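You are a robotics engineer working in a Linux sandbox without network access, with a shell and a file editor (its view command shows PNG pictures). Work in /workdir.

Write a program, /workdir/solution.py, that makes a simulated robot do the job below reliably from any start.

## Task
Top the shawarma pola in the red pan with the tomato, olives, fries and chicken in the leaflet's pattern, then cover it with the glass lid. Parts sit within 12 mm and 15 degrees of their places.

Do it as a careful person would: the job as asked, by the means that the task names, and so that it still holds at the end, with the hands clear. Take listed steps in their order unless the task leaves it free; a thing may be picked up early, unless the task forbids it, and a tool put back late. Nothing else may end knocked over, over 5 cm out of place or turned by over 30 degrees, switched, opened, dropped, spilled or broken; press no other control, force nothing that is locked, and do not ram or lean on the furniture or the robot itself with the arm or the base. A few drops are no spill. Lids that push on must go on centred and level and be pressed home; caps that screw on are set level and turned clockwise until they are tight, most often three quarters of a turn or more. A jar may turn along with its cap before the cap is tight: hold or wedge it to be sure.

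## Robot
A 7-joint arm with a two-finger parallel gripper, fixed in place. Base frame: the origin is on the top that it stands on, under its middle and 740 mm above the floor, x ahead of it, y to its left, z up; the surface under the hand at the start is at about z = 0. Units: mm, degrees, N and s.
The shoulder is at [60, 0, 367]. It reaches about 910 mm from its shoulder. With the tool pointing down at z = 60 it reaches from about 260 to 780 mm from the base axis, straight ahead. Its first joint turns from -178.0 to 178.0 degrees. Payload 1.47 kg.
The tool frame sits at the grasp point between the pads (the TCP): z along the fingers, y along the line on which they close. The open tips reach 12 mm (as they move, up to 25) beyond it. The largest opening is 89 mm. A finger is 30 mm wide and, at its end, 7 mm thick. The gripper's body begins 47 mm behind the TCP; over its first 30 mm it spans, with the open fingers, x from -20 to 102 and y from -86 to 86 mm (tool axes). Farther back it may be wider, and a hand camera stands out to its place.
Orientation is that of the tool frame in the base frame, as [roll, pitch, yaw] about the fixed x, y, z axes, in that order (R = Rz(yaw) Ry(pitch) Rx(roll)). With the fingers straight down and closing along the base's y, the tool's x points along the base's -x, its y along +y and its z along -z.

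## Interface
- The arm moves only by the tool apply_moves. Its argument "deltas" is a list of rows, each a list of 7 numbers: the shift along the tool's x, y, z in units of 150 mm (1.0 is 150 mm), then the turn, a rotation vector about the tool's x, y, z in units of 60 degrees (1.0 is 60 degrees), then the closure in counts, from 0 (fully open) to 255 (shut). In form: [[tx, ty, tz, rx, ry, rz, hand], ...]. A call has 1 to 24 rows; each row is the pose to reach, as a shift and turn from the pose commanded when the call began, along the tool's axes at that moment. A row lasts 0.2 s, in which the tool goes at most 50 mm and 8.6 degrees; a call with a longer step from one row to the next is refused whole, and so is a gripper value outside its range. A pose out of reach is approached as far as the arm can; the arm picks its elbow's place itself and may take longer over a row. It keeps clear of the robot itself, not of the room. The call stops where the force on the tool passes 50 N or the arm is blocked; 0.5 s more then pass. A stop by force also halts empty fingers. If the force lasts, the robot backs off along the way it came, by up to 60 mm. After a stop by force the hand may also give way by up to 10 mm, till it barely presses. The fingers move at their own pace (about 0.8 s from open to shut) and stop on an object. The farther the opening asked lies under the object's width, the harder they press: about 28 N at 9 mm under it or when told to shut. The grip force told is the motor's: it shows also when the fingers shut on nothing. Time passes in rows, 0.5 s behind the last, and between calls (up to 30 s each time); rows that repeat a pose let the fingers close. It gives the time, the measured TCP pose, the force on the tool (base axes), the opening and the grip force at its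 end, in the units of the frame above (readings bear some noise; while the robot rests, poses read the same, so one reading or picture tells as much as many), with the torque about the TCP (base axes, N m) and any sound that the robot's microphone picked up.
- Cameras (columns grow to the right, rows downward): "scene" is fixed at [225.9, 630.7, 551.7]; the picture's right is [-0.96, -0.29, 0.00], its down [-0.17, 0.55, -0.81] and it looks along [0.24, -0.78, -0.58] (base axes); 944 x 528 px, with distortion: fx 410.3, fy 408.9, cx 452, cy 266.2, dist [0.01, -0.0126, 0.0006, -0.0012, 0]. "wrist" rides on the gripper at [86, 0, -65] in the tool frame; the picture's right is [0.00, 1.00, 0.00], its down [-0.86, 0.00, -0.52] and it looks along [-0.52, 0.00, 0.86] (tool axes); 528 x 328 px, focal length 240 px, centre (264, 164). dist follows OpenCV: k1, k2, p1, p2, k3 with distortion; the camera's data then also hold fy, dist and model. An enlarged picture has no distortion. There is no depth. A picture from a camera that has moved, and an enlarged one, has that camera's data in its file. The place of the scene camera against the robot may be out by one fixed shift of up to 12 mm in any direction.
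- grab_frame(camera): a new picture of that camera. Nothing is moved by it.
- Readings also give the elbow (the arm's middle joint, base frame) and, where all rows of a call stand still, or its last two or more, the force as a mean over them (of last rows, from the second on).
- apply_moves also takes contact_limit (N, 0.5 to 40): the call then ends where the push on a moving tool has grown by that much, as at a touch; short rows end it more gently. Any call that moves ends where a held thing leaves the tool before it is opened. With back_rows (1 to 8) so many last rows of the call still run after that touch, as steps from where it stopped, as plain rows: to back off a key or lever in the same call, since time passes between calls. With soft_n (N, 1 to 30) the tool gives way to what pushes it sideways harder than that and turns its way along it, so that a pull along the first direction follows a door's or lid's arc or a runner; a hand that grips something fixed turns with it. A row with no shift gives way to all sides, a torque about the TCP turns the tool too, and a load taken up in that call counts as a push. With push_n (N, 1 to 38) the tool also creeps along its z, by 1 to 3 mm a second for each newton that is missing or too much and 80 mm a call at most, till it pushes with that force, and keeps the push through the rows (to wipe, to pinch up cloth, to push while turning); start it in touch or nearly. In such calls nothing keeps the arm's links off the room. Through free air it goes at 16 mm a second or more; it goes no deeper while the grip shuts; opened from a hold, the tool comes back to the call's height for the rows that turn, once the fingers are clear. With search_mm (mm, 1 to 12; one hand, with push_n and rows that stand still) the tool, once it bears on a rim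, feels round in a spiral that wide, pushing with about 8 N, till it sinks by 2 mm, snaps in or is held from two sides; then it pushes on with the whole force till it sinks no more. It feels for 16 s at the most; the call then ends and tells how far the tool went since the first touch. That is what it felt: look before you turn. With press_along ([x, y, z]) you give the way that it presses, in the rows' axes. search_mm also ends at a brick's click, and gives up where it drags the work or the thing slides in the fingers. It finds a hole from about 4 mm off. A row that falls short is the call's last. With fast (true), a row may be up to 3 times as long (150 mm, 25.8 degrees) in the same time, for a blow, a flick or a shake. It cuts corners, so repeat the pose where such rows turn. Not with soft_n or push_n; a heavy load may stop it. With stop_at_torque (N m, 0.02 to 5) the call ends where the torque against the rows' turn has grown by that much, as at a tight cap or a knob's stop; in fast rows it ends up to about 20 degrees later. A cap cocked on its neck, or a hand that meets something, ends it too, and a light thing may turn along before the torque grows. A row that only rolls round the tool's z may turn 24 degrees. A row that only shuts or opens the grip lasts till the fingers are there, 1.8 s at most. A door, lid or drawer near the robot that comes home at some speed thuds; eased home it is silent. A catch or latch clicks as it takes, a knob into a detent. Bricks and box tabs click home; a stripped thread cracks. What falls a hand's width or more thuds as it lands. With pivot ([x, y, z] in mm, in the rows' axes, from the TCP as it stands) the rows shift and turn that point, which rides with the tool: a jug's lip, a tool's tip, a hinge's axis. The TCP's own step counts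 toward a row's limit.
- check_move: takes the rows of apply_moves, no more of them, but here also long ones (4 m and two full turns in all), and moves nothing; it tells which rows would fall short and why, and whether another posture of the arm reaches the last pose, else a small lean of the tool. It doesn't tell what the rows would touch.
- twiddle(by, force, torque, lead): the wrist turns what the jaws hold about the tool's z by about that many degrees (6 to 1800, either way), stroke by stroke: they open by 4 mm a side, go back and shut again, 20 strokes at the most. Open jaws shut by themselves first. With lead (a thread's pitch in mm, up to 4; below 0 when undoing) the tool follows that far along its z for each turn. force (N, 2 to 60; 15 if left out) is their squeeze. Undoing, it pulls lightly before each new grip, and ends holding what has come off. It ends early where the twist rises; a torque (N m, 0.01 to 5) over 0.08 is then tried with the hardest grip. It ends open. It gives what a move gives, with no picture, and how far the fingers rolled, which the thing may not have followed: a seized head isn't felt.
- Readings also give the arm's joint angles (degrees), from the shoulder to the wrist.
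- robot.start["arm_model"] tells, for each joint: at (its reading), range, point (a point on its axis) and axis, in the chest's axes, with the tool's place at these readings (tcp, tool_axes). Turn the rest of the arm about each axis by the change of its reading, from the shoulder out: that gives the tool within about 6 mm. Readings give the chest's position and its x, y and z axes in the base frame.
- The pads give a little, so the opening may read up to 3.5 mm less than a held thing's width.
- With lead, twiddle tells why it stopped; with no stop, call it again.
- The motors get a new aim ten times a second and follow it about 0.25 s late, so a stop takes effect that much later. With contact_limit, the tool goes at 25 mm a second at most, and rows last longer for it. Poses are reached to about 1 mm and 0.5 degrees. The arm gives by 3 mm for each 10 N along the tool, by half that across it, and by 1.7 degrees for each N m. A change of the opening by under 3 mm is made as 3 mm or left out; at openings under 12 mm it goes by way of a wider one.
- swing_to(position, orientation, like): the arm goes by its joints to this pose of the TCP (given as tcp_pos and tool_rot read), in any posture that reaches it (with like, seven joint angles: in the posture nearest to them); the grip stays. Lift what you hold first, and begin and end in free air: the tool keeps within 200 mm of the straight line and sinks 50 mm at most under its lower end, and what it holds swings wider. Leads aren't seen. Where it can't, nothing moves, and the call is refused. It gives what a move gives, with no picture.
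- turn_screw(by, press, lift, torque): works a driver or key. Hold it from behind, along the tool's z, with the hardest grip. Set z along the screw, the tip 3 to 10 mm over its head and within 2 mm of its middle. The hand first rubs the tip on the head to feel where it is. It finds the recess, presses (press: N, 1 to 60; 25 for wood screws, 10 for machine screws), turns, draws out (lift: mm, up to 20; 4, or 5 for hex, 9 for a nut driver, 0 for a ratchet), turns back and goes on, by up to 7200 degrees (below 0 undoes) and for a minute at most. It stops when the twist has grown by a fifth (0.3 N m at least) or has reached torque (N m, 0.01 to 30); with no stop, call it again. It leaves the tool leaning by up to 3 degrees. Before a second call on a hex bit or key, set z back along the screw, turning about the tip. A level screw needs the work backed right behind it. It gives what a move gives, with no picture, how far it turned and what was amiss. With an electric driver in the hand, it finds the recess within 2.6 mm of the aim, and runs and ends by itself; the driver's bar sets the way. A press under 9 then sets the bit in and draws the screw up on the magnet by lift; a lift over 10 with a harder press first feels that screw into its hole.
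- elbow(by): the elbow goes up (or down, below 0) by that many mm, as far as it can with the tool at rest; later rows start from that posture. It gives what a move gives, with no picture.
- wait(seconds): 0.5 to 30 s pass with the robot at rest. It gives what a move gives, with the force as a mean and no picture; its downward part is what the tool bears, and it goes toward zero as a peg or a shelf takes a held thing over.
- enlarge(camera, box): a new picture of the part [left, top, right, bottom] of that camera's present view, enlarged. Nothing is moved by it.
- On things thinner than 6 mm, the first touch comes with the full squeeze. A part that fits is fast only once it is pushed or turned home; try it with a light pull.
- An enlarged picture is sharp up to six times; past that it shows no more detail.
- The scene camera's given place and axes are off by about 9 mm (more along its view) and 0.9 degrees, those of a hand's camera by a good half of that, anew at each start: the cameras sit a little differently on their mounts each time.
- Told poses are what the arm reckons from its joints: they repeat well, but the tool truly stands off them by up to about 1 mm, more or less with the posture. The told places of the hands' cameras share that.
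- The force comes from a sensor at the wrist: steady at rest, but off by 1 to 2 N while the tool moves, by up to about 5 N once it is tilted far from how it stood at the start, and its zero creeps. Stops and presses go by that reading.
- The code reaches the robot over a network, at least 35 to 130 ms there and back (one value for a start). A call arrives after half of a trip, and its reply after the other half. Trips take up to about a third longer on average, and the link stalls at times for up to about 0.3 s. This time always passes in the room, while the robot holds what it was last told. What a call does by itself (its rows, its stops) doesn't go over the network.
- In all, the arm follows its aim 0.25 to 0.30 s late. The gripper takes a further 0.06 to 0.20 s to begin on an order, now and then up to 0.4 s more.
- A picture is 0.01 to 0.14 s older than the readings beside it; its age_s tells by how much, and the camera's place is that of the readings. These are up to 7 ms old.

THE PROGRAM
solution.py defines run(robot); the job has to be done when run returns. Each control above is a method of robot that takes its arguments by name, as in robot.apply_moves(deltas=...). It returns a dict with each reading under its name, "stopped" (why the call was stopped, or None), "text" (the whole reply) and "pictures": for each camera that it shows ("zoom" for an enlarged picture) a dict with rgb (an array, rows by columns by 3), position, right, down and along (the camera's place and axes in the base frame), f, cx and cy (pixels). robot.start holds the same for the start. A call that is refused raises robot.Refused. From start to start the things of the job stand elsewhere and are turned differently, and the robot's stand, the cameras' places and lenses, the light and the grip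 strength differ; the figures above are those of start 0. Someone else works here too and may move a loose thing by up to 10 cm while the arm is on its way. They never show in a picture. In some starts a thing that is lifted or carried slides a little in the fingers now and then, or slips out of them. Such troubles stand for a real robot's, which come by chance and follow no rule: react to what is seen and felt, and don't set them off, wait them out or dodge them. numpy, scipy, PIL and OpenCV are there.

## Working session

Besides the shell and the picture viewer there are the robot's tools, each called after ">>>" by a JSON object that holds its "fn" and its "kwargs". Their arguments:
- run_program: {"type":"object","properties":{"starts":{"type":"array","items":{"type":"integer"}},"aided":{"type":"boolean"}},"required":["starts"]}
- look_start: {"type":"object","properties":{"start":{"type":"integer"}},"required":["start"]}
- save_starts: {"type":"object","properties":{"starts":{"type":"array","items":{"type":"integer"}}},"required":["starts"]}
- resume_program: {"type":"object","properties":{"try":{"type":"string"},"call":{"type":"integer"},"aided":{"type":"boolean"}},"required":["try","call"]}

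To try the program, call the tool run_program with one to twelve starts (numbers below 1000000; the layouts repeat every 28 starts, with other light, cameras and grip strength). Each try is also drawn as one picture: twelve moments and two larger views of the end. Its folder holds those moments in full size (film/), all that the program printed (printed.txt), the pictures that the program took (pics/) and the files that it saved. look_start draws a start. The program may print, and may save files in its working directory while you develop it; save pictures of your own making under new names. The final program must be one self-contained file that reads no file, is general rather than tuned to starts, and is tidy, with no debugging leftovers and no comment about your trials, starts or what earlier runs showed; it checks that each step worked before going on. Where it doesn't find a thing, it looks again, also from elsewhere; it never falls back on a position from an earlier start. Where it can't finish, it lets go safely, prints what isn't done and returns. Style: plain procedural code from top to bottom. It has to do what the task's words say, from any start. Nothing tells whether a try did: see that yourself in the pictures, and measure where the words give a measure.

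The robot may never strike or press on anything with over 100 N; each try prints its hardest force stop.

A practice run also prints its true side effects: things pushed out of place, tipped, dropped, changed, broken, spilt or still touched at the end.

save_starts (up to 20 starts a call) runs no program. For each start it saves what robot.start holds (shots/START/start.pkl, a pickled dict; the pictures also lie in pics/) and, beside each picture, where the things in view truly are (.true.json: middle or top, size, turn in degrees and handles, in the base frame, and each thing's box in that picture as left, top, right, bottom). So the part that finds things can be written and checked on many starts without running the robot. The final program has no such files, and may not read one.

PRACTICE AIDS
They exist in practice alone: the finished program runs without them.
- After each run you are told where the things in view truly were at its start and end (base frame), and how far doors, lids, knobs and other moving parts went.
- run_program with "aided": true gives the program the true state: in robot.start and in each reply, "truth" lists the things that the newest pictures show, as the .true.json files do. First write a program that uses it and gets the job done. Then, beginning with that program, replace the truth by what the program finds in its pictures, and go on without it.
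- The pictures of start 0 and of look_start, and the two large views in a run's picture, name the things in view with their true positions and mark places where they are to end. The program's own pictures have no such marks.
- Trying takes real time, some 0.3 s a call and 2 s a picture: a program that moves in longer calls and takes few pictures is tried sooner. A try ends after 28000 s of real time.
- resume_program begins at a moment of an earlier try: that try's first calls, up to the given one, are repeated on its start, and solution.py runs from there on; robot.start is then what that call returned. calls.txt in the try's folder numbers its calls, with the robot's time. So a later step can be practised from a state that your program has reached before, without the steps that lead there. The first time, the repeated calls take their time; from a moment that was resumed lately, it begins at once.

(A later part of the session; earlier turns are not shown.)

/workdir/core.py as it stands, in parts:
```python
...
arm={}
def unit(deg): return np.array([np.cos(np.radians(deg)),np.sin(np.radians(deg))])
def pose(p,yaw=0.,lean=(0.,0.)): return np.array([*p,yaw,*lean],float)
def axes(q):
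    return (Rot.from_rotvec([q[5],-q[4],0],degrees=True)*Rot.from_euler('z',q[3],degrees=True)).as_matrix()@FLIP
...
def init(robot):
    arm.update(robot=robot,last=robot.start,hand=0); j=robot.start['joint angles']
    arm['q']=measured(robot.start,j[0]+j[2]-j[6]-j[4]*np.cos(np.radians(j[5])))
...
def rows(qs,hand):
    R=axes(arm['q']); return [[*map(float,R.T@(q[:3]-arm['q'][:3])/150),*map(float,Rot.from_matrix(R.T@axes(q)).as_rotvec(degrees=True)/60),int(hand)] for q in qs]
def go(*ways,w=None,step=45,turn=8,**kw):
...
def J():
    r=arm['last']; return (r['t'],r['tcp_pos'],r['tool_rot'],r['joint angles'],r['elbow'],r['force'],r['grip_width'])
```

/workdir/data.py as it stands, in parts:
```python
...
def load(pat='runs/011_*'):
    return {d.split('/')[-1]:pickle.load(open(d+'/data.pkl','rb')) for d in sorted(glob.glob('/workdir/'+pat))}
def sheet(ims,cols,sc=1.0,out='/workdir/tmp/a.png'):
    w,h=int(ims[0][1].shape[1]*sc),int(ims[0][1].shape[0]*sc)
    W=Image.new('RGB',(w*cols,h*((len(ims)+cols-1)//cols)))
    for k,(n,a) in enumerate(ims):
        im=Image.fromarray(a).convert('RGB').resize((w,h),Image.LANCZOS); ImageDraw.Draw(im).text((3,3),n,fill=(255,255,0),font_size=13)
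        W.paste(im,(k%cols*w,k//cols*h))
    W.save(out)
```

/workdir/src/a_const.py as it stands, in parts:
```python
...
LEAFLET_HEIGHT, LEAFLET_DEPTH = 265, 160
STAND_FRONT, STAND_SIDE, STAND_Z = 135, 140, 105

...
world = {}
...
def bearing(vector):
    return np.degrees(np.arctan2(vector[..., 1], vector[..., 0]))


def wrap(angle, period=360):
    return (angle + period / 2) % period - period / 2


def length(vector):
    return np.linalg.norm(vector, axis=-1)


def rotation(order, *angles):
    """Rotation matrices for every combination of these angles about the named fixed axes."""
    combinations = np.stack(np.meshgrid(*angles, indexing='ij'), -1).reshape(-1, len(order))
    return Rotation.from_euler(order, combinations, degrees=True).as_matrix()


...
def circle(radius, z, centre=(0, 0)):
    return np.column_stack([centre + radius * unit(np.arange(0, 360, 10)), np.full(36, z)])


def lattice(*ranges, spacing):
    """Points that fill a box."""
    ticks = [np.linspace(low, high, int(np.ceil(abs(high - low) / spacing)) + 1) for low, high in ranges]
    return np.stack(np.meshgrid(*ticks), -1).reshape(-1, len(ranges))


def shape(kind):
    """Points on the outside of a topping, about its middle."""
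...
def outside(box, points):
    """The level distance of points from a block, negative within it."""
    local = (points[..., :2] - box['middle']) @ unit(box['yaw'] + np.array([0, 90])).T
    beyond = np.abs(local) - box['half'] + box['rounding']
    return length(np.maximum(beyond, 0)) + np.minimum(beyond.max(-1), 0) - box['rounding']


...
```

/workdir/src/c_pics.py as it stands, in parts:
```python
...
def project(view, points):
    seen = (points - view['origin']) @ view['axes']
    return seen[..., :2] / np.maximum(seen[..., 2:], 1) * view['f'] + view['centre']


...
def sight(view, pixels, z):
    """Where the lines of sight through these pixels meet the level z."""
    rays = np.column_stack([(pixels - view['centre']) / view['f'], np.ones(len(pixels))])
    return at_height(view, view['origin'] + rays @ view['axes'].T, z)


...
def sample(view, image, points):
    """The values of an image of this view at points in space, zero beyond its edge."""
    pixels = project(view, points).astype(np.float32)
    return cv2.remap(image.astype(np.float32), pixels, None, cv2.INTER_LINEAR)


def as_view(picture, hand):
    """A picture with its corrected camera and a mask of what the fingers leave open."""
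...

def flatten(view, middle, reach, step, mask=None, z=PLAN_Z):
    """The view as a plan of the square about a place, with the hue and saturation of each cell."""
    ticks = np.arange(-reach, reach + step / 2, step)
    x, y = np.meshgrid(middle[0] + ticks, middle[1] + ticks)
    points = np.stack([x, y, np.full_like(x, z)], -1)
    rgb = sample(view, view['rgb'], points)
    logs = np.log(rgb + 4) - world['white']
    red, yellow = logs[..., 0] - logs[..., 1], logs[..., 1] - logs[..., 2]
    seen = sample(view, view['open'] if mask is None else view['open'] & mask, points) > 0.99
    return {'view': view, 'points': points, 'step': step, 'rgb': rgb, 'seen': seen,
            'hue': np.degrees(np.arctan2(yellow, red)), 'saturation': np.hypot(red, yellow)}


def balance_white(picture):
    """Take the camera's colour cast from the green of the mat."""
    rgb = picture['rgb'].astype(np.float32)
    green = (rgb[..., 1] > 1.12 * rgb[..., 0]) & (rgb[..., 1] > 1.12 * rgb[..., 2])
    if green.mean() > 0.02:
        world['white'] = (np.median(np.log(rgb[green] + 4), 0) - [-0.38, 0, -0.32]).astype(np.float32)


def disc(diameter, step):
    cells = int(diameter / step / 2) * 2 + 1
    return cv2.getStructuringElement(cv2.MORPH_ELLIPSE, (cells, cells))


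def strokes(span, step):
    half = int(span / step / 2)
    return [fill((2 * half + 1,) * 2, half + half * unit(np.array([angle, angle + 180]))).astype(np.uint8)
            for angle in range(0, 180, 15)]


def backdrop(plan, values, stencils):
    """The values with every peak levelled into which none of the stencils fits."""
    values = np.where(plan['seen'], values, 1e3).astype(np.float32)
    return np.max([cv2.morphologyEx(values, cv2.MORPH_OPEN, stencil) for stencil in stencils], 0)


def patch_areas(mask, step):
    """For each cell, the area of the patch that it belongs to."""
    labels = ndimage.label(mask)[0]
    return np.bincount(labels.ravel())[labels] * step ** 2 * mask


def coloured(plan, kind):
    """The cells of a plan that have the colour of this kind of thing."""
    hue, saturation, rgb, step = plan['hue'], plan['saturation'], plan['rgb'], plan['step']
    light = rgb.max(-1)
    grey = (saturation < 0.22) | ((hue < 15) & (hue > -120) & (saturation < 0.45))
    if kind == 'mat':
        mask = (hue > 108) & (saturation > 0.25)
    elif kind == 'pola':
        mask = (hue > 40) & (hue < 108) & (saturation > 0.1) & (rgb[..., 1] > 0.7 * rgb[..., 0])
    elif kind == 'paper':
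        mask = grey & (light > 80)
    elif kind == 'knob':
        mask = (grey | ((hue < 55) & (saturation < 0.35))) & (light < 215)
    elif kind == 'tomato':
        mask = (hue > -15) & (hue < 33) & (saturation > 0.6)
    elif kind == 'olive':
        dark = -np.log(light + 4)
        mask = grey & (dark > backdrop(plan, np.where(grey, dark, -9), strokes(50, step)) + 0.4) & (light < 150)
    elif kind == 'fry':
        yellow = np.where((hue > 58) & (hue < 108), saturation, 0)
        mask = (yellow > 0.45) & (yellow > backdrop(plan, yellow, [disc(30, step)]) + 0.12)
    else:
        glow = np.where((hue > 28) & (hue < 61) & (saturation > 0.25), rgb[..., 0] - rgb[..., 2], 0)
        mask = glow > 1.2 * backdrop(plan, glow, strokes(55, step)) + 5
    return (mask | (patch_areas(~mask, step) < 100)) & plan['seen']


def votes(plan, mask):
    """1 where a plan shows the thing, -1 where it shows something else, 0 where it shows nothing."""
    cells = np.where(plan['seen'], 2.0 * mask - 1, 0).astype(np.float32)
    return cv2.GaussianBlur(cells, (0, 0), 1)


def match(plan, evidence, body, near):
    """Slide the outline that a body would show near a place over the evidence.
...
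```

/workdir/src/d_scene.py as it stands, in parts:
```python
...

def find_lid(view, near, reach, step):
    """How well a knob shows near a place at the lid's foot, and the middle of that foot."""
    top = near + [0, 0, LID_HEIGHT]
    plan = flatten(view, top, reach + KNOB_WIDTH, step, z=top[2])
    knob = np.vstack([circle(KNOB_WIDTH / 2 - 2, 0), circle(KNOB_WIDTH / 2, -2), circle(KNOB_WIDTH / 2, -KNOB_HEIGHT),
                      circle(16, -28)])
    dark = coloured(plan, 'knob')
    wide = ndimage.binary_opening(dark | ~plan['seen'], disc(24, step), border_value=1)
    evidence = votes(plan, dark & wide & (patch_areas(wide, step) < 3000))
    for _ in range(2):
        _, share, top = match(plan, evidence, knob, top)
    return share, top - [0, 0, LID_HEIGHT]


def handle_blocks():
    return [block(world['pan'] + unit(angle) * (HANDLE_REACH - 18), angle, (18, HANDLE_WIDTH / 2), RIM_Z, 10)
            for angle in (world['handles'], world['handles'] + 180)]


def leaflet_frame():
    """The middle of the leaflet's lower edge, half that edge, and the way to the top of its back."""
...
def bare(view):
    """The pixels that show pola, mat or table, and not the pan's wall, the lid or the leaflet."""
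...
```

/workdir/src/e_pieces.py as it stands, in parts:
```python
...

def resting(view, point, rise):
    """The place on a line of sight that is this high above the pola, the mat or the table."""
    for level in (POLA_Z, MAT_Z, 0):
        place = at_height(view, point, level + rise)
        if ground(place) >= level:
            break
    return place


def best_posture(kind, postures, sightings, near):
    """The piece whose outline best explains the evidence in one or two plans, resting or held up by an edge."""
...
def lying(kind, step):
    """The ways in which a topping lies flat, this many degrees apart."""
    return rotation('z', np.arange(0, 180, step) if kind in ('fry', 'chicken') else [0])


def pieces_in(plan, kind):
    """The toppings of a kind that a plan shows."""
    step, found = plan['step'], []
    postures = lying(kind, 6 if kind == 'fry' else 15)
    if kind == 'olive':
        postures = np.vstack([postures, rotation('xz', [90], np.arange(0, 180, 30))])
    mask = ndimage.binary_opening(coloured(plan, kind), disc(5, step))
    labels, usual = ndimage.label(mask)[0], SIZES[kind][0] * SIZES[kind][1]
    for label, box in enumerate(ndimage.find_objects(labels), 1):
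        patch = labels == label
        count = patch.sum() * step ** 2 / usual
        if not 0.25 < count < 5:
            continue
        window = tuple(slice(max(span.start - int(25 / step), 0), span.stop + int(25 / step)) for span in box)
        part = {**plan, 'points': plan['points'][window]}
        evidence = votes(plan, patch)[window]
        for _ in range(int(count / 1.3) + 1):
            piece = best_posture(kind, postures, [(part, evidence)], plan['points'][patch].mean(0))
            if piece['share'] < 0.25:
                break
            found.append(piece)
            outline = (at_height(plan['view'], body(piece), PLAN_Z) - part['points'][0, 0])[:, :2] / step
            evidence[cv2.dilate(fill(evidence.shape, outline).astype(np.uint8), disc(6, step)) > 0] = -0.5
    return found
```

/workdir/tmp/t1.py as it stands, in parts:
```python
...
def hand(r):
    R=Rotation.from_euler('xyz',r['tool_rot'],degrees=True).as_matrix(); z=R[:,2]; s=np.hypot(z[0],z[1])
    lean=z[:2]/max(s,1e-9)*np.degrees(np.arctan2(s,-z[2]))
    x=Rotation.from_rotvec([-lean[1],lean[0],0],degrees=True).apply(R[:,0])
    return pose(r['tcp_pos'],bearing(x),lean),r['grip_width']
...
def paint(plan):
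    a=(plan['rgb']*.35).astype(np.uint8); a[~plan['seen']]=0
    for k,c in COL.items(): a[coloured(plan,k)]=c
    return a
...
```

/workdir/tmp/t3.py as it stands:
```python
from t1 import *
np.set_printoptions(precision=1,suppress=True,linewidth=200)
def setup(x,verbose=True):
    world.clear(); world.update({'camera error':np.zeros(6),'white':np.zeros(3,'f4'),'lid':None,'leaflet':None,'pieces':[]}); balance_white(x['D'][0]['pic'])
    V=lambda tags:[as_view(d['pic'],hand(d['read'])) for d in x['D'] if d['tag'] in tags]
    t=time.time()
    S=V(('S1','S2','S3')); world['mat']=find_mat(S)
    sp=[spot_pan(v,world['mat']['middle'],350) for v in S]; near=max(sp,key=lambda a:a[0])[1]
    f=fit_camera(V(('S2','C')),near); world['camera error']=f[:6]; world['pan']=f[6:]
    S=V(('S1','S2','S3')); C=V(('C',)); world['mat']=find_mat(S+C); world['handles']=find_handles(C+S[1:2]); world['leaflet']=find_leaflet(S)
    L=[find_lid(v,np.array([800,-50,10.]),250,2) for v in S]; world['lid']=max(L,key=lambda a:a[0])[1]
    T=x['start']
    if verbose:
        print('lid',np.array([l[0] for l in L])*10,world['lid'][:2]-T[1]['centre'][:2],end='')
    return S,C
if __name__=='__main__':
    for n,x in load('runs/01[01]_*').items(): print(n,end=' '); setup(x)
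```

```bash
cd /workdir && python3 - <<'EOF'
s=open('src/c_pics.py').read()
a=s.index("def flatten"); b=s.index("def balance_white")
s=s[:a]+'''def colours(view, points, mask=True):
    """The colour, hue and saturation at a grid of points, and whether each is in sight."""
    rgb = sample(view, view['rgb'], points)
    logs = np.log(rgb + 4) - world['white']
    red, yellow = logs[..., 0] - logs[..., 1], logs[..., 1] - logs[..., 2]
    return {'view': view, 'points': points, 'rgb': rgb, 'seen': sample(view, view['open'] & mask, points) > 0.99,
            'hue': np.degrees(np.arctan2(yellow, red)), 'saturation': np.hypot(red, yellow)}


def flatten(view, middle, reach, step, mask=True, z=PLAN_Z):
    """The view as a plan of the square about a place."""
    ticks = np.arange(-reach, reach + step / 2, step)
    x, y = np.meshgrid(middle[0] + ticks, middle[1] + ticks)
    return {**colours(view, np.stack([x, y, np.full_like(x, z)], -1), mask), 'step': step}


'''+s[b:]
open('src/c_pics.py','w').write(s)
s=open('src/d_scene.py').read()
a=s.index("def find_lid"); b=s.index("def handle_blocks")
s=s[:a]+'''def find_lid(view, near, reach, step):
    """The middle of the lid's foot, near a place on its level: a knob amid glass within a metal rim."""
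    plan = flatten(view, near, reach + KNOB_WIDTH, step, z=near[2] + LID_HEIGHT)
    cap = np.vstack([circle(KNOB_WIDTH / 2 - 2, 0), circle(KNOB_WIDTH / 2, -2), circle(KNOB_WIDTH / 2, -KNOB_HEIGHT)])
    dark = coloured(plan, 'knob')
    wide = ndimage.binary_opening(dark | ~plan['seen'], disc(24, step), border_value=1)
    labels, count = ndimage.label(dark & wide & (patch_areas(wide, step) < 3000))
    best, found = 0.25, None
    for label in range(1, count + 1):
        patch = labels == label
        _, share, top = match(plan, votes(plan, patch), cap, plan['points'][patch].mean(0))
        rim, glass = (colours(view, circle(radius, near[2] + 8, top[:2])[None]) for radius in (119, 85))
        if min(rim['seen'].sum(), glass['seen'].sum()) > 8:
            share *= np.mean((rim['hue'] < 108)[rim['seen']] | (rim['saturation'] < 0.25)[rim['seen']])
            if share > best and np.mean(glass['hue'][glass['seen']] > 55) > 0.6:
                best, found = share, top - [0, 0, LID_HEIGHT]
    return found


'''+s[b:]
open('src/d_scene.py','w').write(s)
s=open('src/e_pieces.py').read()
s=s.replace("""        if not 0.25 < count < 5:
            continue
""","""        around = (cv2.dilate(patch.astype(np.uint8), disc(20, step)) > 0) & ~patch & plan['seen']
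        if not 0.25 < count < 5 or np.mean(plan['saturation'][around] > 0.18) < 0.55:
            continue
""")
open('src/e_pieces.py','w').write(s)
s=open('tmp/t3.py').read()
s=s.replace("world['lid']=max(L,key=lambda a:a[0])[1]","world['lid']=[l for l in L if l is not None][-1]").replace("np.array([l[0] for l in L])*10,world['lid'][:2]-T[1]['centre'][:2]","[None if l is None else l[:2]-T[1]['centre'][:2] for l in L]")
open('tmp/t3.py','w').write(s)
EOF
cd tmp && time python3 t5.py
```

```text
010_start2 lid [None, None, array([2., 1.])]   err [ 2.   3.7 10.9] missed [] oli[215, 146]x1/0.66P2b oli[199, 167]x1/0.58P2b oli[243, 179]x1/0.28P2b
010_start20 lid [None, None, array([1., 1.])]   err [1.6 3.6 4.7] missed [] oli[202, 188]x1/0.79P2b oli[232, 196]x1/0.29P2b oli[223, -43]x1/0.39P3
010_start24 lid [None, None, array([ 2., -2.])]   err [ 1.6  3.8 15. ] missed [] oli[173, 76]x1/0.28S1 fry[289, -236]x1/0.28P1 oli[207, 190]x1/0.79P2b oli[239, 191]x1/0.26P2b
010_start6 lid [None, None, array([2., 0.])]   err [1.4 2.7 7.3] missed [] oli[207, 185]x1/0.76P2b oli[238, 191]x1/0.31P2b
011_start0 lid [None, array([ -99., -150.]), array([1., 2.])]   err [1.5 3.  4.6] missed [] oli[218, 109]x1/0.39P3 oli[148, 190]x1/0.77odd2 oli[138, 201]x1/0.39odd2 oli[177, 207]x1/0.35odd2
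011_start13 lid [None, array([-160., -237.]), array([ 2., -1.])]   err [ 1.8  4.5 10.1] missed [] oli[111, 184]x1/0.69odd2
011_start18 lid [None, None, array([2., 1.])]   err [1.5 4.  5.5] missed [] oli[127, 200]x1/0.77odd2
011_start19 lid [None, None, array([1., 0.])]   err [ 2.4  5.3 14.6] missed [] oli[184, 187]x1/0.76odd2 oli[215, 188]x1/0.33odd2 oli[387, 137]x1/0.61odd2 oli[237, 187]x1/0.79odd2 oli[269, 193]x1/0.45odd2
011_start2 lid [None, None, array([2., 1.])]   err [2.1 3.8 8.4] missed [] fry[316, -147]x1/0.36S2 oli[197, 50]x2/0.50P1 oli[193, 135]x1/0.28odd2 oli[250, 132]x1/0.72odd2 oli[284, 135]x1/0.39odd2
011_start21 lid [None, array([-247., -245.]), array([1., 1.])]   err [1.8 4.4 9.8] missed [] oli[170, 79]x1/0.30odd oli[215, 182]x1/0.76odd2 oli[249, 187]x1/0.40odd2
011_start23 lid [None, None, array([3., 1.])]   err [2.  3.6 7.7] missed [] 
011_start27 lid [None, array([ -92., -163.]), array([0., 1.])]   err [2.1 3.9 8.5] missed [] oli[202, 185]x1/0.65odd2 oli[234, 189]x1/0.31odd2
011_start4 lid [None, None, array([0., 1.])]   err [2.6 5.1 9.5] missed [] oli[273, 190]x1/0.51odd2 oli[224, 188]x1/0.35odd2
011_start9 lid [None, array([-220., -155.]), array([2., 1.])]   err [1.8 3.8 6. ] missed [] oli[210, 55]x2/0.42P1
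real	1m35.560s
user	1m30.634s
sys	0m1.696s
```

```bash
cd /workdir/tmp && cat > t6.py <<'EOF'
from t3 import *
X=load('runs/01[01]_*'); ims=[]
for n,tag in (('010_start2','P2b'),('011_start19','odd2'),('010_start20','P3')):
    x=X[n]; setup(x,False); d=[d for d in x['D'] if d['tag']==tag][-1]
    v=as_view(d['pic'],hand(d['read'])); p=flatten(v,(260,80),200,1,bare(v)); ims+=[(n,(p['rgb']*(.5+.5*p['seen'][...,None])).astype(np.uint8)[::-1]),(n,paint(p)[::-1])]
sheet(ims,4,1)
EOF
python3 t6.py
```

```text
(no output)
```

View /workdir/tmp/a.png

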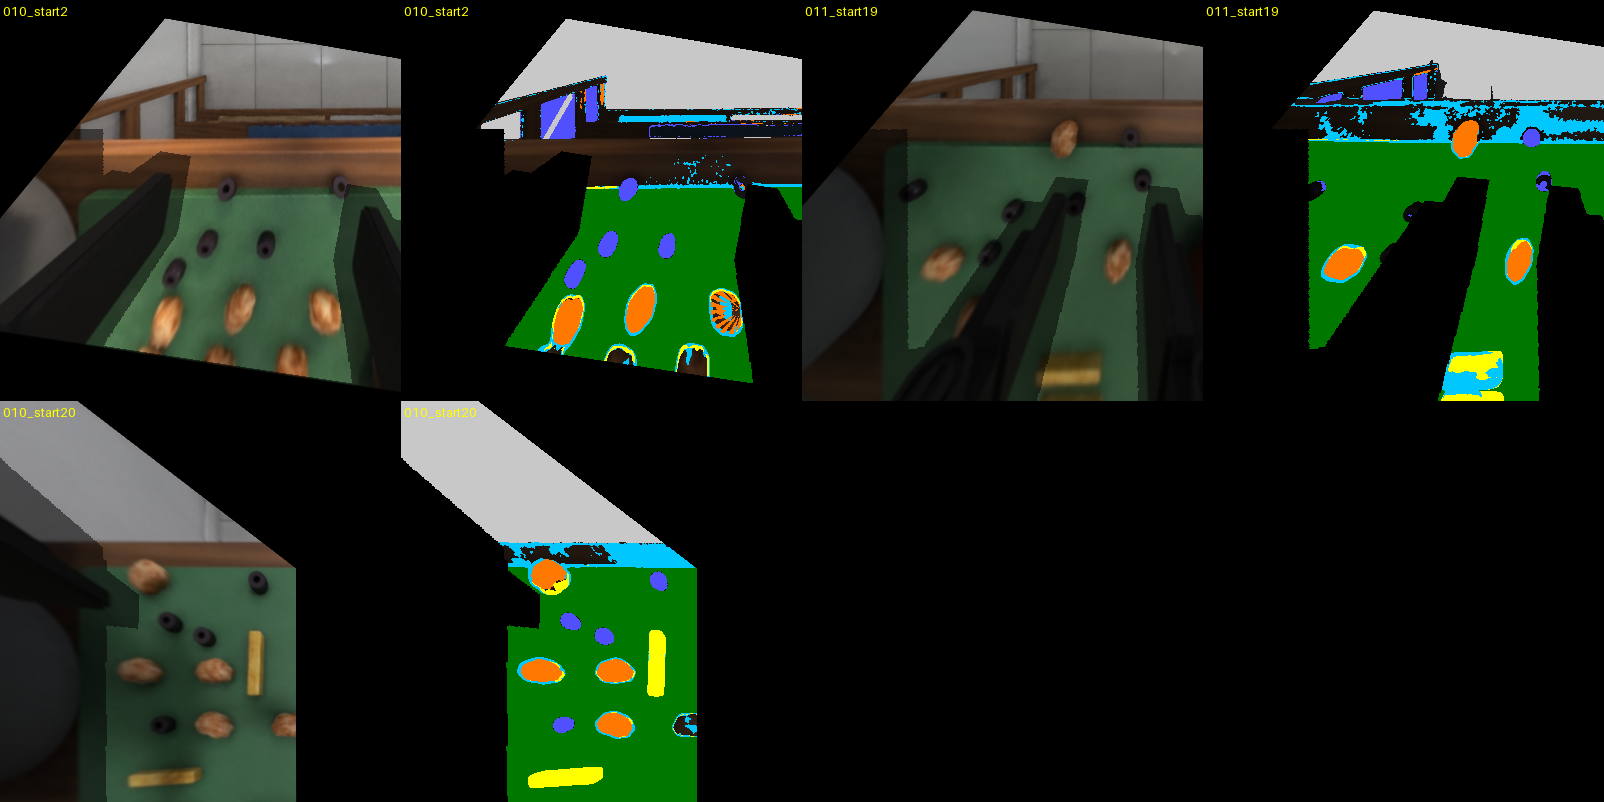

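```bash
cd /workdir && python3 - <<'EOF'
s=open('src/c_pics.py').read()
s=s.replace("""    return {'view': view, 'points': points, 'rgb': rgb, 'seen': sample(view, view['open'] & mask, points) > 0.99,
""","""    return {'view': view, 'points': points, 'rgb': rgb, 'seen': sample(view, view['open'] & mask, points) > 0.99,
            'framed': sample(view, np.ones(view['open'].shape), points) > 0.99,
""")
s=s.replace("values = np.where(plan['seen'], values, 1e3)","values = np.where(plan['framed'], values, 1e3)")
s=s.replace("backdrop(plan, np.where(grey, dark, -9), strokes","backdrop(plan, np.where(grey & plan['seen'], dark, -9), strokes")
s=s.replace("""        dark = -np.log(light + 4)
        mask = grey & (dark > backdrop(plan, np.where(grey & plan['seen'], dark, -9), strokes(50, step)) + 0.4) & (light < 150)
""","""        dark = np.where(grey & plan['seen'], 6 - np.log(light + 4), 0)
        mask = (dark > backdrop(plan, dark, strokes(50, step)) + 0.4) & (light < 150)
""")
open('src/c_pics.py','w').write(s)
s=open('src/d_scene.py').read()
s=s.replace("if min(rim['seen'].sum(), glass['seen'].sum()) > 8:","if min(rim['seen'].sum(), glass['seen'].sum()) > 8 and outside(world['mat'], top) < 20:")
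open('src/d_scene.py','w').write(s)
s=open('src/e_pieces.py').read()
s=s.replace("""            found.append(piece)
""","""            found += [piece] if on_table(piece['middle']) else []
""")
s=s.replace("def resting(",'''def on_table(point):
    """Whether a place is on the part of the table that lies before the robot."""
    mat = world['mat']
    return point[0] > 110 and (point[1] < mat['middle'][1] or outside(mat, point) < TABLE_BORDER)


def resting(''')
open('src/e_pieces.py','w').write(s)
s=open('src/a_const.py').read()
s=s.replace("STAND_FRONT,","TABLE_BORDER = 40  # bare table between the mat and the front edge\nSTAND_FRONT,")
open('src/a_const.py','w').write(s)
EOF
cat > tmp/tex.py <<'EOF'
from t3 import *
X=load('runs/011_*'); V=[]
for n,x in X.items():
    setup(x,False)
    for d in x['D']:
        if d['tag'] not in('chZ','oddZ','odd2Z'): continue
        v=as_view(d['pic'],hand(d['read']))
        for t in x['start']:
            u=project(v,np.array(t['centre']))
            if t['name'][0]=='c' and 60<u[0]<468 and 60<u[1]<268:
                p=flatten(v,t['centre'],45,.4); pc=best_posture('chicken',lying('chicken',10),[(p,votes(p,coloured(p,'chicken')))],np.array(t['centre']))
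                V.append(dict(n=n[9:]+d['tag'],v=v,t=t,pc=pc))
                print(V[-1]['n'],t['tilt'],pc['middle']-t['centre'],round(wrap(bearing(pc['axes'][:,0])-t['yaw'],180)),round(pc['share'],2),end=' | ')
pickle.dump(V,open('chV.pkl','wb'))
EOF
cd tmp && python3 tex.py; cat > tex2.py <<'EOF'
from t3 import *
V=pickle.load(open('chV.pkl','rb'))
gx,gy=np.meshgrid(np.arange(-15,15.1,1.5),np.arange(9,-9.1,-1.5)); IN=(gx/15.5)**2+(gy/10)**2<1
x,y=gx[IN],gy[IN]; z=8*np.sqrt(1-(x/17)**2-(y/11.5)**2); P=np.c_[x,y,z]
B=np.c_[x*0+1,x,y,x*x,x*y,y*y]; Q=np.eye(len(x))-B@np.linalg.pinv(B)
def feat(v,w):
    L=np.log(cv2.GaussianBlur(v['rgb'],(0,0),.5*v['f']/200)+4); return L@np.array(w,'f4')
def samp(v,F,mid,Rs,sh):
    pts=(mid+sh[:,None,None]+(P@Rs.transpose(0,2,1))[None]).reshape(-1,len(P),3)
    a=np.vstack([sample(v,F,pts[i:i+20000]) for i in range(0,len(pts),20000)])@Q; return a/length(a)[:,None]
sh=np.c_[lattice((-2,2),(-2,2),spacing=.67),np.zeros(49)]
for w in([-1,1,0],[0,-1,1],[-1,0,1],[0,1,0],[0,0,1],[-1,1,1]):
    T={}
    for side in(0,180):
        S=[e for e in V if e['t']['tilt']==side]
        for e in S: e['F']=feat(e['v'],w); e['a']=samp(e['v'],e['F'],e['pc']['middle'],rotation('z',[e['t']['yaw']]),np.zeros((1,3)))[0]
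        for it in range(3):
            m=sum(e['a'] for e in S); m/=length(m)
            for e in S:
                A=samp(e['v'],e['F'],e['pc']['middle'],rotation('z',e['t']['yaw']+np.arange(-2,3,2)),sh); e['a']=A[(A@m).argmax()]
        T[side]=sum(e['a'] for e in S)
    out=[]
    for e in V:
        if e['t']['tilt'] not in(0,180): continue
        ya=np.arange(0,360,4); A=samp(e['v'],e['F'],e['pc']['middle'],rotation('z',e['t']['yaw']+ya),sh); s=e['t']['tilt']
        m=T[s]-e['a']; c=(A@m/length(m)).reshape(49,-1).max(0); o=(A@T[180-s]/length(T[180-s])).max()
        out.append((c[abs(wrap(ya))<15].max(),max(c[abs(wrap(ya))>30].max(),o),wrap(ya[c.argmax()])))
    out=np.array(out); print('\n',w,'true',(out[:,0]*100).round().astype(int),'false max',out[:,1].max().round(2),'min margin',(out[:,0]-out[:,1]).min().round(2),'yaw',abs(out[:,2]).max(),end='')
    pickle.dump(T,open('T%d%d%d.pkl'%tuple(w),'wb'))
EOF
python3 tex2.py
```

```text
0oddZ 180 [-1.5  0.5 -0.2] -8 0.9 | 0odd2Z 180 [-0.4 -0.7 -0.2] 12 0.9 | 0chZ 0 [-0.4  0.7 -0.2] 4 0.84 | 0chZ 0 [-0.4  0.9 -0.2] -5 0.8 | 13oddZ 31 [-2.  -0.1 -7.2] -30 0.89 | 13odd2Z 31 [ 1.2  0.  -7.2] 10 0.89 | 13chZ 0 [ 0.1 -0.2 -0.2] -4 0.84 | 13chZ 0 [ 1.6  0.6 -0.2] 3 0.84 | 18oddZ 180 [-0.5  0.1 -0.2] 4 0.9 | 18odd2Z 180 [ 0.8 -1.3 -0.2] 4 0.89 | 18chZ 0 [ 0.8  0.3 -0.2] -1 0.82 | 18chZ 0 [ 0.8  0.5 -0.2] -11 0.85 | 19oddZ 24 [-2.2  2.1 -6.2] -32 0.9 | 19odd2Z 24 [-1.7  0.3 -6.2] -12 0.9 | 19chZ 24 [ 1.   0.9 -6.2] -2 0.82 | 19chZ 0 [-1.1  0.9 -0.2] -5 0.85 | 2chZ 0 [-1.5 -0.9 -0.2] 0 0.9 | 2chZ 0 [ 2.  -0.2 -0.2] -5 0.88 | 21oddZ 34 [-2.7 -3.4 -7.2] 33 0.14 | 21odd2Z 34 [-1.8 -7.9 -7.2] -7 0.12 | 21chZ 0 [ 0.8  0.3 -0.2] 4 0.74 | 21chZ 0 [-0.3 -2.3 -0.2] 18 0.5 | 23chZ 0 [-0.4 -0.1 -0.2] -7 0.88 | 23chZ 0 [ 0.9  0.9 -0.2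] -5 0.83 | 27chZ 0 [-1.2  0.3 -0.2] 3 0.86 | 27chZ 0 [-0.3  0.9 -0.2] -4 0.86 | 4chZ 0 [ 0.5 -2.1 -0.2] 1 0.83 | 4chZ 0 [ 0.7  2.1 -0.2] -5 0.84 | 9oddZ 30 [ 0.6  0.3 -4.2] -6 0.89 | 9odd2Z 30 [ 0.9 -2.4 -4.2] 4 0.89 | 9chZ 0 [ 0.5  0.2 -0.2] -5 0.87 | 9chZ 0 [ 0.   1.4 -0.2] -5 0.86 | 
 [-1, 1, 0] true [83 80 70 84 89 56 87 81 45 85 86 68 81 55 70 69 78 73 89 74 83 74 84] false max 0.63 min margin -0.12 yaw 152.0
 [0, -1, 1] true [69 61 26 76 74 53 71 63 30 81 78 50 81 40 74 46 75 55 80 59 69 39 80] false max 0.6 min margin -0.25 yaw 152.0
 [-1, 0, 1] true [79 70 51 79 85 58 79 69 43 82 81 56 79 52 73 52 77 65 89 70 79 56 82] false max 0.64 min margin -0.12 yaw 152.0
 [0, 1, 0] true [82 84 41 79 76 31 82 87 52 79 79 43 77 51 58 60 75 57 83 65 77 40 78] false max 0.73 min margin -0.42 yaw 144.0
 [0, 0, 1] true [74 74 27 77 77 36 80 78 36 80 77 43 81 40 65 52 76 53 83 58 76 36 82] false max 0.67 min margin -0.29 yaw 148.0
 [-1, 1, 1] true [77 76 44 77 80 44 82 79 40 80 78 52 80 53 70 50 78 62 86 64 74 47 82] false max 0.59 min margin -0.13 yaw 152.0
```

```bash
cd /workdir && python3 - <<'EOF'
s=open('src/c_pics.py').read()
s=s.replace("""        glow = np.where((hue > 28) & (hue < 61) & (saturation > 0.25), rgb[..., 0] - rgb[..., 2], 0)
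        mask = glow > 1.2 * backdrop(plan, glow, strokes(55, step)) + 5
""","""        brown = (hue > 28) & (hue < np.where(light > 245, 90, 61)) & (saturation > 0.22)
        glow = np.where(brown, rgb[..., 0] + rgb[..., 1], 0)
        mask = glow > 1.15 * backdrop(plan, glow, strokes(55, step)) + 5
""")
open('src/c_pics.py','w').write(s)
EOF
cd tmp && python3 tex.py | tr '|' '\n' | awk '{print $1,$NF}' | tr '\n' ' '; cat > tex3.py <<'EOF'
from t3 import *
V=pickle.load(open('chV.pkl','rb')); ims=[]
for e in V:
    if e['t']['tilt'] not in(0,180): continue
    v=e['v']; L=np.log(v['rgb']+4); F=L[...,1]-L[...,0]
    g=np.arange(-20,20,.2); a,b=np.meshgrid(g,-g); z=8*np.sqrt(np.clip(1-(a/17)**2-(b/11.5)**2,0,1))
    P=e['pc']['middle']+np.stack([a,b,z],-1)@rotation('z',[e['t']['yaw']])[0].T
    f=sample(v,F,P); m=np.median(f[z>3]); ims.append((e['n'],np.clip((f-m)*600+128,0,255).astype(np.uint8)))
sheet(ims,8,1)
EOF
python3 tex3.py
```

```text
0oddZ 0.87 0odd2Z 0.89 0chZ 0.84 0chZ 0.8 13oddZ 0.89 13odd2Z 0.89 13chZ 0.84 13chZ 0.84 18oddZ 0.89 18odd2Z 0.83 18chZ 0.55 18chZ 0.85 19oddZ 0.89 19odd2Z 0.86 19chZ 0.7 19chZ 0.85 2chZ 0.9 2chZ 0.88 21oddZ 0.83 21odd2Z 0.89 21chZ 0.82 21chZ 0.88 23chZ 0.88 23chZ 0.88 27chZ 0.86 27chZ 0.86 4chZ 0.83 4chZ 0.84 9oddZ 0.89 9odd2Z 0.89 9chZ 0.87 9chZ 0.86    
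```

View /workdir/tmp/a.png

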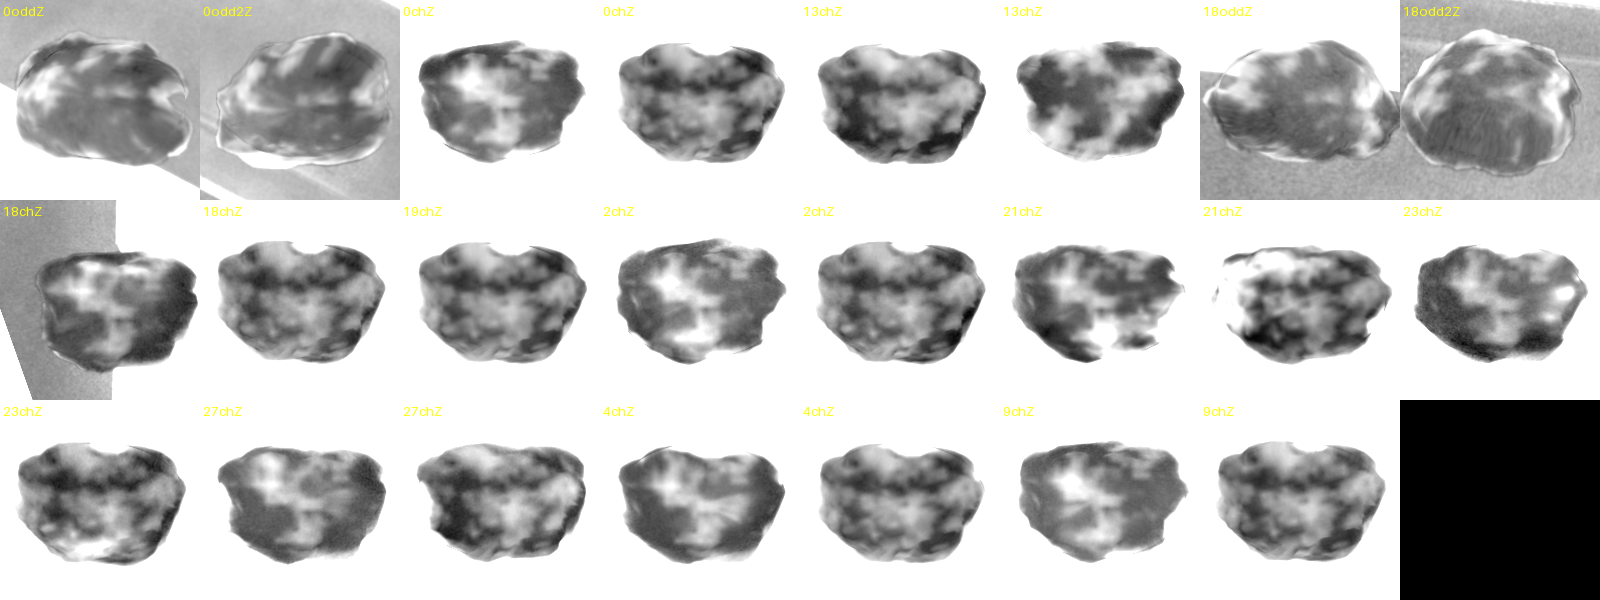

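```bash
cd /workdir && cp core.py solution.py && cat >> solution.py <<'EOF'
def zoom(robot,camera,pic,P,half,D,tag):
    d=np.array(P)-pic['position']; z=d@pic['along']; u=np.array([d@pic['right'],d@pic['down']])/z*pic['f']+[pic['cx'],pic['cy']]
    H,W=pic['rgb'].shape[:2]; h=max(half*pic['f']/z,27); w=h*W/H
    if not(25<u[0]<W-25 and 22<u[1]<190): return
    l=int(np.clip(u[0]-w,0,W-2*w)); t=int(np.clip(u[1]-h,0,H-2*h))
    r=robot.enlarge(camera=camera,box=[l,t,int(l+2*w),int(t+2*h)]); D.append(dict(tag=tag,pic=r['pictures']['zoom'],P=P,read=arm['last']))
def run(robot):
    init(robot); D=[]; T=robot.start['truth']; T=T['things'] if isinstance(T,dict) else T
    pan=np.array(T[0]['centre']); lid=np.array(T[1]['centre'])
    def shot(tag):
        r=robot.grab_frame(camera='wrist'); D.append(dict(tag=tag,pic=r['pictures']['wrist'],truth=r.get('truth'),read=arm['last'])); return D[-1]['pic']
    F=dict(fast=True,step=70,turn=16); q=arm['q']
    go(pose([q[0],q[1],max(q[2],340)],q[3]),pose([450,-60,360],q[3]/2),pose([340,-90,300],0,[0,0]),w=89,**F); shot('S1'); print(J())
    go(pose([600,-60,340],0,[25,0]),**F); shot('S2')
    go(pose([740,-30,280],0,[38,0]),**F); shot('S3')
    for yaw,h,lean,off in((80,240,5,70),(0,230,10,50),(-80,300,5,100)):
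        q=pose([0,0,0],yaw,unit(yaw)*lean); c=np.r_[pan[:2]+unit(yaw)*off,h+30]; q[:3]=c-axes(q)@[86,0,-65]; go(q,**F); shot('C')
    C=[np.array(t['centre']) for t in T if t['name'][0]=='c']
    for x,y,z,yaw,lean in((330,0,130,-90,0),(330,-100,110,-90,-10),(330,-60,120,-45,0),(400,-80,110,-40,-15),(300,0,130,0,0),(400,20,110,0,-20),(280,-30,150,0,10),(400,130,110,45,-15),(320,60,120,60,0),(300,160,110,90,-10),(300,-20,130,90,5),(320,110,130,135,0),(420,0,130,160,0),(400,100,130,100,0)):
        go(pose([x,y,z],yaw,unit(yaw)*lean),**F); p=shot('orbit'); print(J()[1:5])
        for c in C: zoom(robot,'wrist',p,c,32,D,'Z')
    r=robot.check_move(deltas=rows([pose([400,100,130],0),pose([150,0,37],0),pose([400,100,130],0)],0)); print(r)
    r=robot.check_move(deltas=rows([pose([400,100,130],0)],0)); print(r)
    pickle.dump(dict(D=D,start=T),open('data.pkl','wb'))
EOF
```

```text
(no output)
```

>>> {"fn": "run_program", "kwargs": {"starts": [0,18], "aided": true}}

```text
start 0: the program ran to its end; ended at 40 s after 71 calls; force stops 0; side effects: none; picture: runs/015_start0/film.png
truly, at the start (base frame, mm): red nonstick pan middle [553.0, -45.0, 38.0], turned -180.0 degrees; glass lid middle [843.0, -108.0, 40.0], turned 91.0 degrees; french fry middle [290.0, -327.0, 6.0], turned 123.0 degrees; chicken piece middle [383.0, 1.0, 18.0], turned -154.0 degrees; olive ring middle [413.0, 70.0, 15.0], turned 0.0 degrees; french fry middle [223.0, -180.0, 16.0], turned -175.0 degrees; chicken piece middle [273.0, -43.0, 18.0], turned 165.0 degrees; olive ring middle [362.0, -50.0, 15.0], turned -62.0 degrees; french fry middle [328.0, -138.0, 16.0], turned -179.0 degrees; chicken piece middle [198.0, -43.0, 18.0], turned 176.0 degrees; olive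 ring middle [313.0, 70.0, 15.0], turned 0.0 degrees; french fry middle [237.0, -144.0, 16.0], turned 177.0 degrees; chicken piece middle [271.0, 157.0, 8.0], turned -152.0 degrees; olive ring middle [250.0, 71.0, 15.0], turned 160.0 degrees; french fry middle [328.0, -96.0, 16.0], turned -176.0 degrees; chicken piece middle [273.0, 11.0, 18.0], turned -178.0 degrees
truly, at the end (base frame, mm): red nonstick pan middle [553.0, -45.0, 38.0], turned -180.0 degrees; glass lid middle [843.0, -108.0, 40.0], turned 91.0 degrees; french fry middle [290.0, -327.0, 6.0], turned 123.0 degrees; chicken piece middle [383.0, 1.0, 18.0], turned -154.0 degrees; olive ring middle [413.0, 70.0, 15.0], turned 0.0 degrees; french fry middle [223.0, -180.0, 16.0], turned -175.0 degrees; chicken piece middle [273.0, -43.0, 18.0], turned 165.0 degrees; olive ring middle [362.0, -50.0, 15.0], turned -62.0 degrees; french fry middle [328.0, -138.0, 16.0], turned -179.0 degrees; chicken piece middle [198.0, -43.0, 18.0], turned 176.0 degrees; olive ring middle [313.0, 70.0, 15.0], turned 0.0 degrees; french fry middle [237.0, -144.0, 16.0], turned 177.0 degrees; chicken piece middle [271.0, 157.0, 8.0], turned -152.0 degrees; olive ring middle [250.0, 71.0, 15.0], turned 160.0 degrees; french fry middle [328.0, -96.0, 16.0], turned -176.0 degrees; chicken piece middle [273.0, 11.0, 18.0], turned -178.0 degrees
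p_z': [10.0, 22.0]}, {'name': 'chicken piece', 'centre': [273.0, 11.0, 18.0], 'size': [34.0, 23.0, 16.0], 'yaw': -178.0, 'tilt': 0, 'foot_top_z': [10.0, 26.0]}], 'pictures': {}}
{'stopped': None, 'text': 'every row is in reach', 'every row is in reach': '', 'truth': [{'name': 'red nonstick pan', 'centre': [553.0, -45.0, 38.0], 'size': [249.0, 316.0, 55.0], 'yaw': -180.0, 'tilt': 0, 'foot_top_z': [10.0, 65.0]}, {'name': 'glass lid', 'centre': [843.0, -108.0, 40.0], 'size': [249.0, 249.0, 60.0], 'yaw': 91.0, 'tilt': 0, 'foot_top_z': [10.0, 70.0]}, {'name': 'french fry', 'centre': [290.0, -327.0, 6.0], 'size': [64.0, 12.0, 12.0], 'yaw': 123.0, 'tilt': 0, 'foot_top_z': [0.0, 12.0]}, {'name': 'chicken piece', 'centre': [383.0, 1.0, 18.0], 'size': [34.0, 23.0, 16.0], 'yaw': -154.0, 'tilt': 0, 'foot_top_z': [10.0, 26.0]}, {'name': 'olive ring', 'centre': [413.0, 70.0, 15.0], 'size': [19.0, 19.0, 10.0], 'yaw': 0.0, 'tilt': 0, 'foot_top_z': [10.0, 20.0]}, {'name': 'french fry', 'centre': [223.0, -180.0, 16.0], 'size': [64.0, 12.0, 12.0], 'yaw': -175.0, 'tilt': 0, 'foot_top_z': [10.0, 22.0]}, {'name': 'chicken piece', 'centre': [273.0, -43.0, 18.0], 'size': [34.0, 23.0, 16.0], 'yaw': 165.0, 'tilt': 0, 'foot_top_z': [10.0, 26.0]}, {'name': 'olive ring', 'centre': [362.0, -50.0, 15.0], 'size': [19.0, 19.0, 10.0], 'yaw': -62.0, 'tilt': 0, 'foot_top_z': [10.0, 20.0]}, {'name': 'french fry', 'centre': [328.0, -138.0, 16.0], 'size': [64.0, 12.0, 12.0], 'yaw': -179.0, 'tilt': 0, 'foot_top_z': [10.0, 22.0]}, {'name': 'chicken piece', 'centre': [198.0, -43.0, 18.0], 'size': [34.0, 23.0, 16.0], 'yaw': 176.0, 'tilt': 0, 'foot_top_z': [10.0, 26.0]}, {'name': 'olive ring', 'centre': [313.0, 70.0, 15.0], 'size': [19.0, 19.0, 10.0], 'yaw': 0.0, 'tilt': 0, 'foot_top_z': [10.0, 20.0]}, {'name': 'french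 fry', 'centre': [237.0, -144.0, 16.0], 'size': [64.0, 12.0, 12.0], 'yaw': 177.0, 'tilt': 0, 'foot_top_z': [10.0, 22.0]}, {'name': 'chicken piece', 'centre': [271.0, 157.0, 8.0], 'size': [34.0, 23.0, 16.0], 'yaw': -152.0, 'tilt': 180, 'foot_top_z': [0.0, 16.0]}, {'name': 'olive ring', 'centre': [250.0, 71.0, 15.0], 'size': [19.0, 19.0, 10.0], 'yaw': 160.0, 'tilt': 0, 'foot_top_z': [10.0, 20.0]}, {'name': 'french fry', 'centre': [328.0, -96.0, 16.0], 'size': [64.0, 12.0, 12.0], 'yaw': -176.0, 'tilt': 0, 'foot_top_z': [10.0, 22.0]}, {'name': 'chicken piece', 'centre': [273.0, 11.0, 18.0], 'size': [34.0, 23.0, 16.0], 'yaw': -178.0, 'tilt': 0, 'foot_top_z': [10.0, 26.0]}], 'pictures': {}}

start 18: the program ran to its end; ended at 38 s after 68 calls; force stops 0; side effects: none; picture: runs/015_start18/film.png
truly, at the start (base frame, mm): red nonstick pan middle [553.0, -45.0, 38.0], turned -180.0 degrees; glass lid middle [872.0, 3.0, 40.0], turned -3.0 degrees; french fry middle [275.0, -240.0, 6.0], turned -18.0 degrees; chicken piece middle [367.0, 123.0, 18.0], turned -89.0 degrees; olive ring middle [378.0, 83.0, 15.0], turned 90.0 degrees; french fry middle [223.0, -180.0, 16.0], turned -175.0 degrees; chicken piece middle [298.0, -20.0, 18.0], turned 161.0 degrees; olive ring middle [402.0, -53.0, 15.0], turned 41.0 degrees; french fry middle [328.0, -138.0, 16.0], turned -179.0 degrees; chicken piece middle [222.0, -32.0, 18.0], turned -152.0 degrees; olive ring middle [305.0, 94.0, 15.0], turned -12.0 degrees; french fry middle [223.0, -138.0, 16.0], turned -177.0 degrees; chicken piece middle [243.0, 159.0, 8.0], turned 6.0 degrees; olive ring middle [263.0, 82.0, 15.0], turned 0.0 degrees; french fry middle [328.0, -96.0, 16.0], turned -176.0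 degrees; chicken piece middle [313.0, 28.0, 18.0], turned 164.0 degrees
truly, at the end (base frame, mm): red nonstick pan middle [553.0, -45.0, 38.0], turned -180.0 degrees; glass lid middle [872.0, 3.0, 40.0], turned -3.0 degrees; french fry middle [275.0, -240.0, 6.0], turned -18.0 degrees; chicken piece middle [367.0, 123.0, 18.0], turned -89.0 degrees; olive ring middle [378.0, 83.0, 15.0], turned 90.0 degrees; french fry middle [223.0, -180.0, 16.0], turned -175.0 degrees; chicken piece middle [298.0, -20.0, 18.0], turned 161.0 degrees; olive ring middle [402.0, -53.0, 15.0], turned 41.0 degrees; french fry middle [328.0, -138.0, 16.0], turned -179.0 degrees; chicken piece middle [222.0, -32.0, 18.0], turned -152.0 degrees; olive ring middle [305.0, 94.0, 15.0], turned -12.0 degrees; french fry middle [223.0, -138.0, 16.0], turned -177.0 degrees; chicken piece middle [243.0, 159.0, 8.0], turned 6.0 degrees; olive ring middle [263.0, 82.0, 15.0], turned 0.0 degrees; french fry middle [328.0, -96.0, 16.0], turned -176.0 degrees; chicken piece middle [313.0, 28.0, 18.0], turned 164.0 degrees
t_top_z': [10.0, 22.0]}, {'name': 'chicken piece', 'centre': [313.0, 28.0, 18.0], 'size': [34.0, 23.0, 16.0], 'yaw': 164.0, 'tilt': 0, 'foot_top_z': [10.0, 26.0]}], 'pictures': {}}
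{'stopped': None, 'text': 'every row is in reach', 'every row is in reach': '', 'truth': [{'name': 'red nonstick pan', 'centre': [553.0, -45.0, 38.0], 'size': [249.0, 316.0, 55.0], 'yaw': -180.0, 'tilt': 0, 'foot_top_z': [10.0, 65.0]}, {'name': 'glass lid', 'centre': [872.0, 3.0, 40.0], 'size': [249.0, 249.0, 60.0], 'yaw': -3.0, 'tilt': 0, 'foot_top_z': [10.0, 70.0]}, {'name': 'french fry', 'centre': [275.0, -240.0, 6.0], 'size': [64.0, 12.0, 12.0], 'yaw': -18.0, 'tilt': 90, 'foot_top_z': [0.0, 12.0]}, {'name': 'chicken piece', 'centre': [367.0, 123.0, 18.0], 'size': [34.0, 23.0, 16.0], 'yaw': -89.0, 'tilt': 0, 'foot_top_z': [10.0, 26.0]}, {'name': 'olive ring', 'centre': [378.0, 83.0, 15.0], 'size': [19.0, 19.0, 10.0], 'yaw': 90.0, 'tilt': 0, 'foot_top_z': [10.0, 20.0]}, {'name': 'french fry', 'centre': [223.0, -180.0, 16.0], 'size': [64.0, 12.0, 12.0], 'yaw': -175.0, 'tilt': 0, 'foot_top_z': [10.0, 22.0]}, {'name': 'chicken piece', 'centre': [298.0, -20.0, 18.0], 'size': [34.0, 23.0, 16.0], 'yaw': 161.0, 'tilt': 0, 'foot_top_z': [10.0, 26.0]}, {'name': 'olive ring', 'centre': [402.0, -53.0, 15.0], 'size': [19.0, 19.0, 10.0], 'yaw': 41.0, 'tilt': 0, 'foot_top_z': [10.0, 20.0]}, {'name': 'french fry', 'centre': [328.0, -138.0, 16.0], 'size': [64.0, 12.0, 12.0], 'yaw': -179.0, 'tilt': 0, 'foot_top_z': [10.0, 22.0]}, {'name': 'chicken piece', 'centre': [222.0, -32.0, 18.0], 'size': [34.0, 23.0, 16.0], 'yaw': -152.0, 'tilt': 0, 'foot_top_z': [10.0, 26.0]}, {'name': 'olive ring', 'centre': [305.0, 94.0, 15.0], 'size': [19.0, 19.0, 10.0], 'yaw': -12.0, 'tilt': 0, 'foot_top_z': [10.0, 20.0]}, {'name': 'french fry', 'centre': [223.0, -138.0, 16.0], 'size': [64.0, 12.0, 12.0], 'yaw': -177.0, 'tilt': 0, 'foot_top_z': [10.0, 22.0]}, {'name': 'chicken piece', 'centre': [243.0, 159.0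, 8.0], 'size': [34.0, 23.0, 16.0], 'yaw': 6.0, 'tilt': 180, 'foot_top_z': [0.0, 16.0]}, {'name': 'olive ring', 'centre': [263.0, 82.0, 15.0], 'size': [19.0, 19.0, 10.0], 'yaw': 0.0, 'tilt': 0, 'foot_top_z': [10.0, 20.0]}, {'name': 'french fry', 'centre': [328.0, -96.0, 16.0], 'size': [64.0, 12.0, 12.0], 'yaw': -176.0, 'tilt': 0, 'foot_top_z': [10.0, 22.0]}, {'name': 'chicken piece', 'centre': [313.0, 28.0, 18.0], 'size': [34.0, 23.0, 16.0], 'yaw': 164.0, 'tilt': 0, 'foot_top_z': [10.0, 26.0]}], 'pictures': {}}
```

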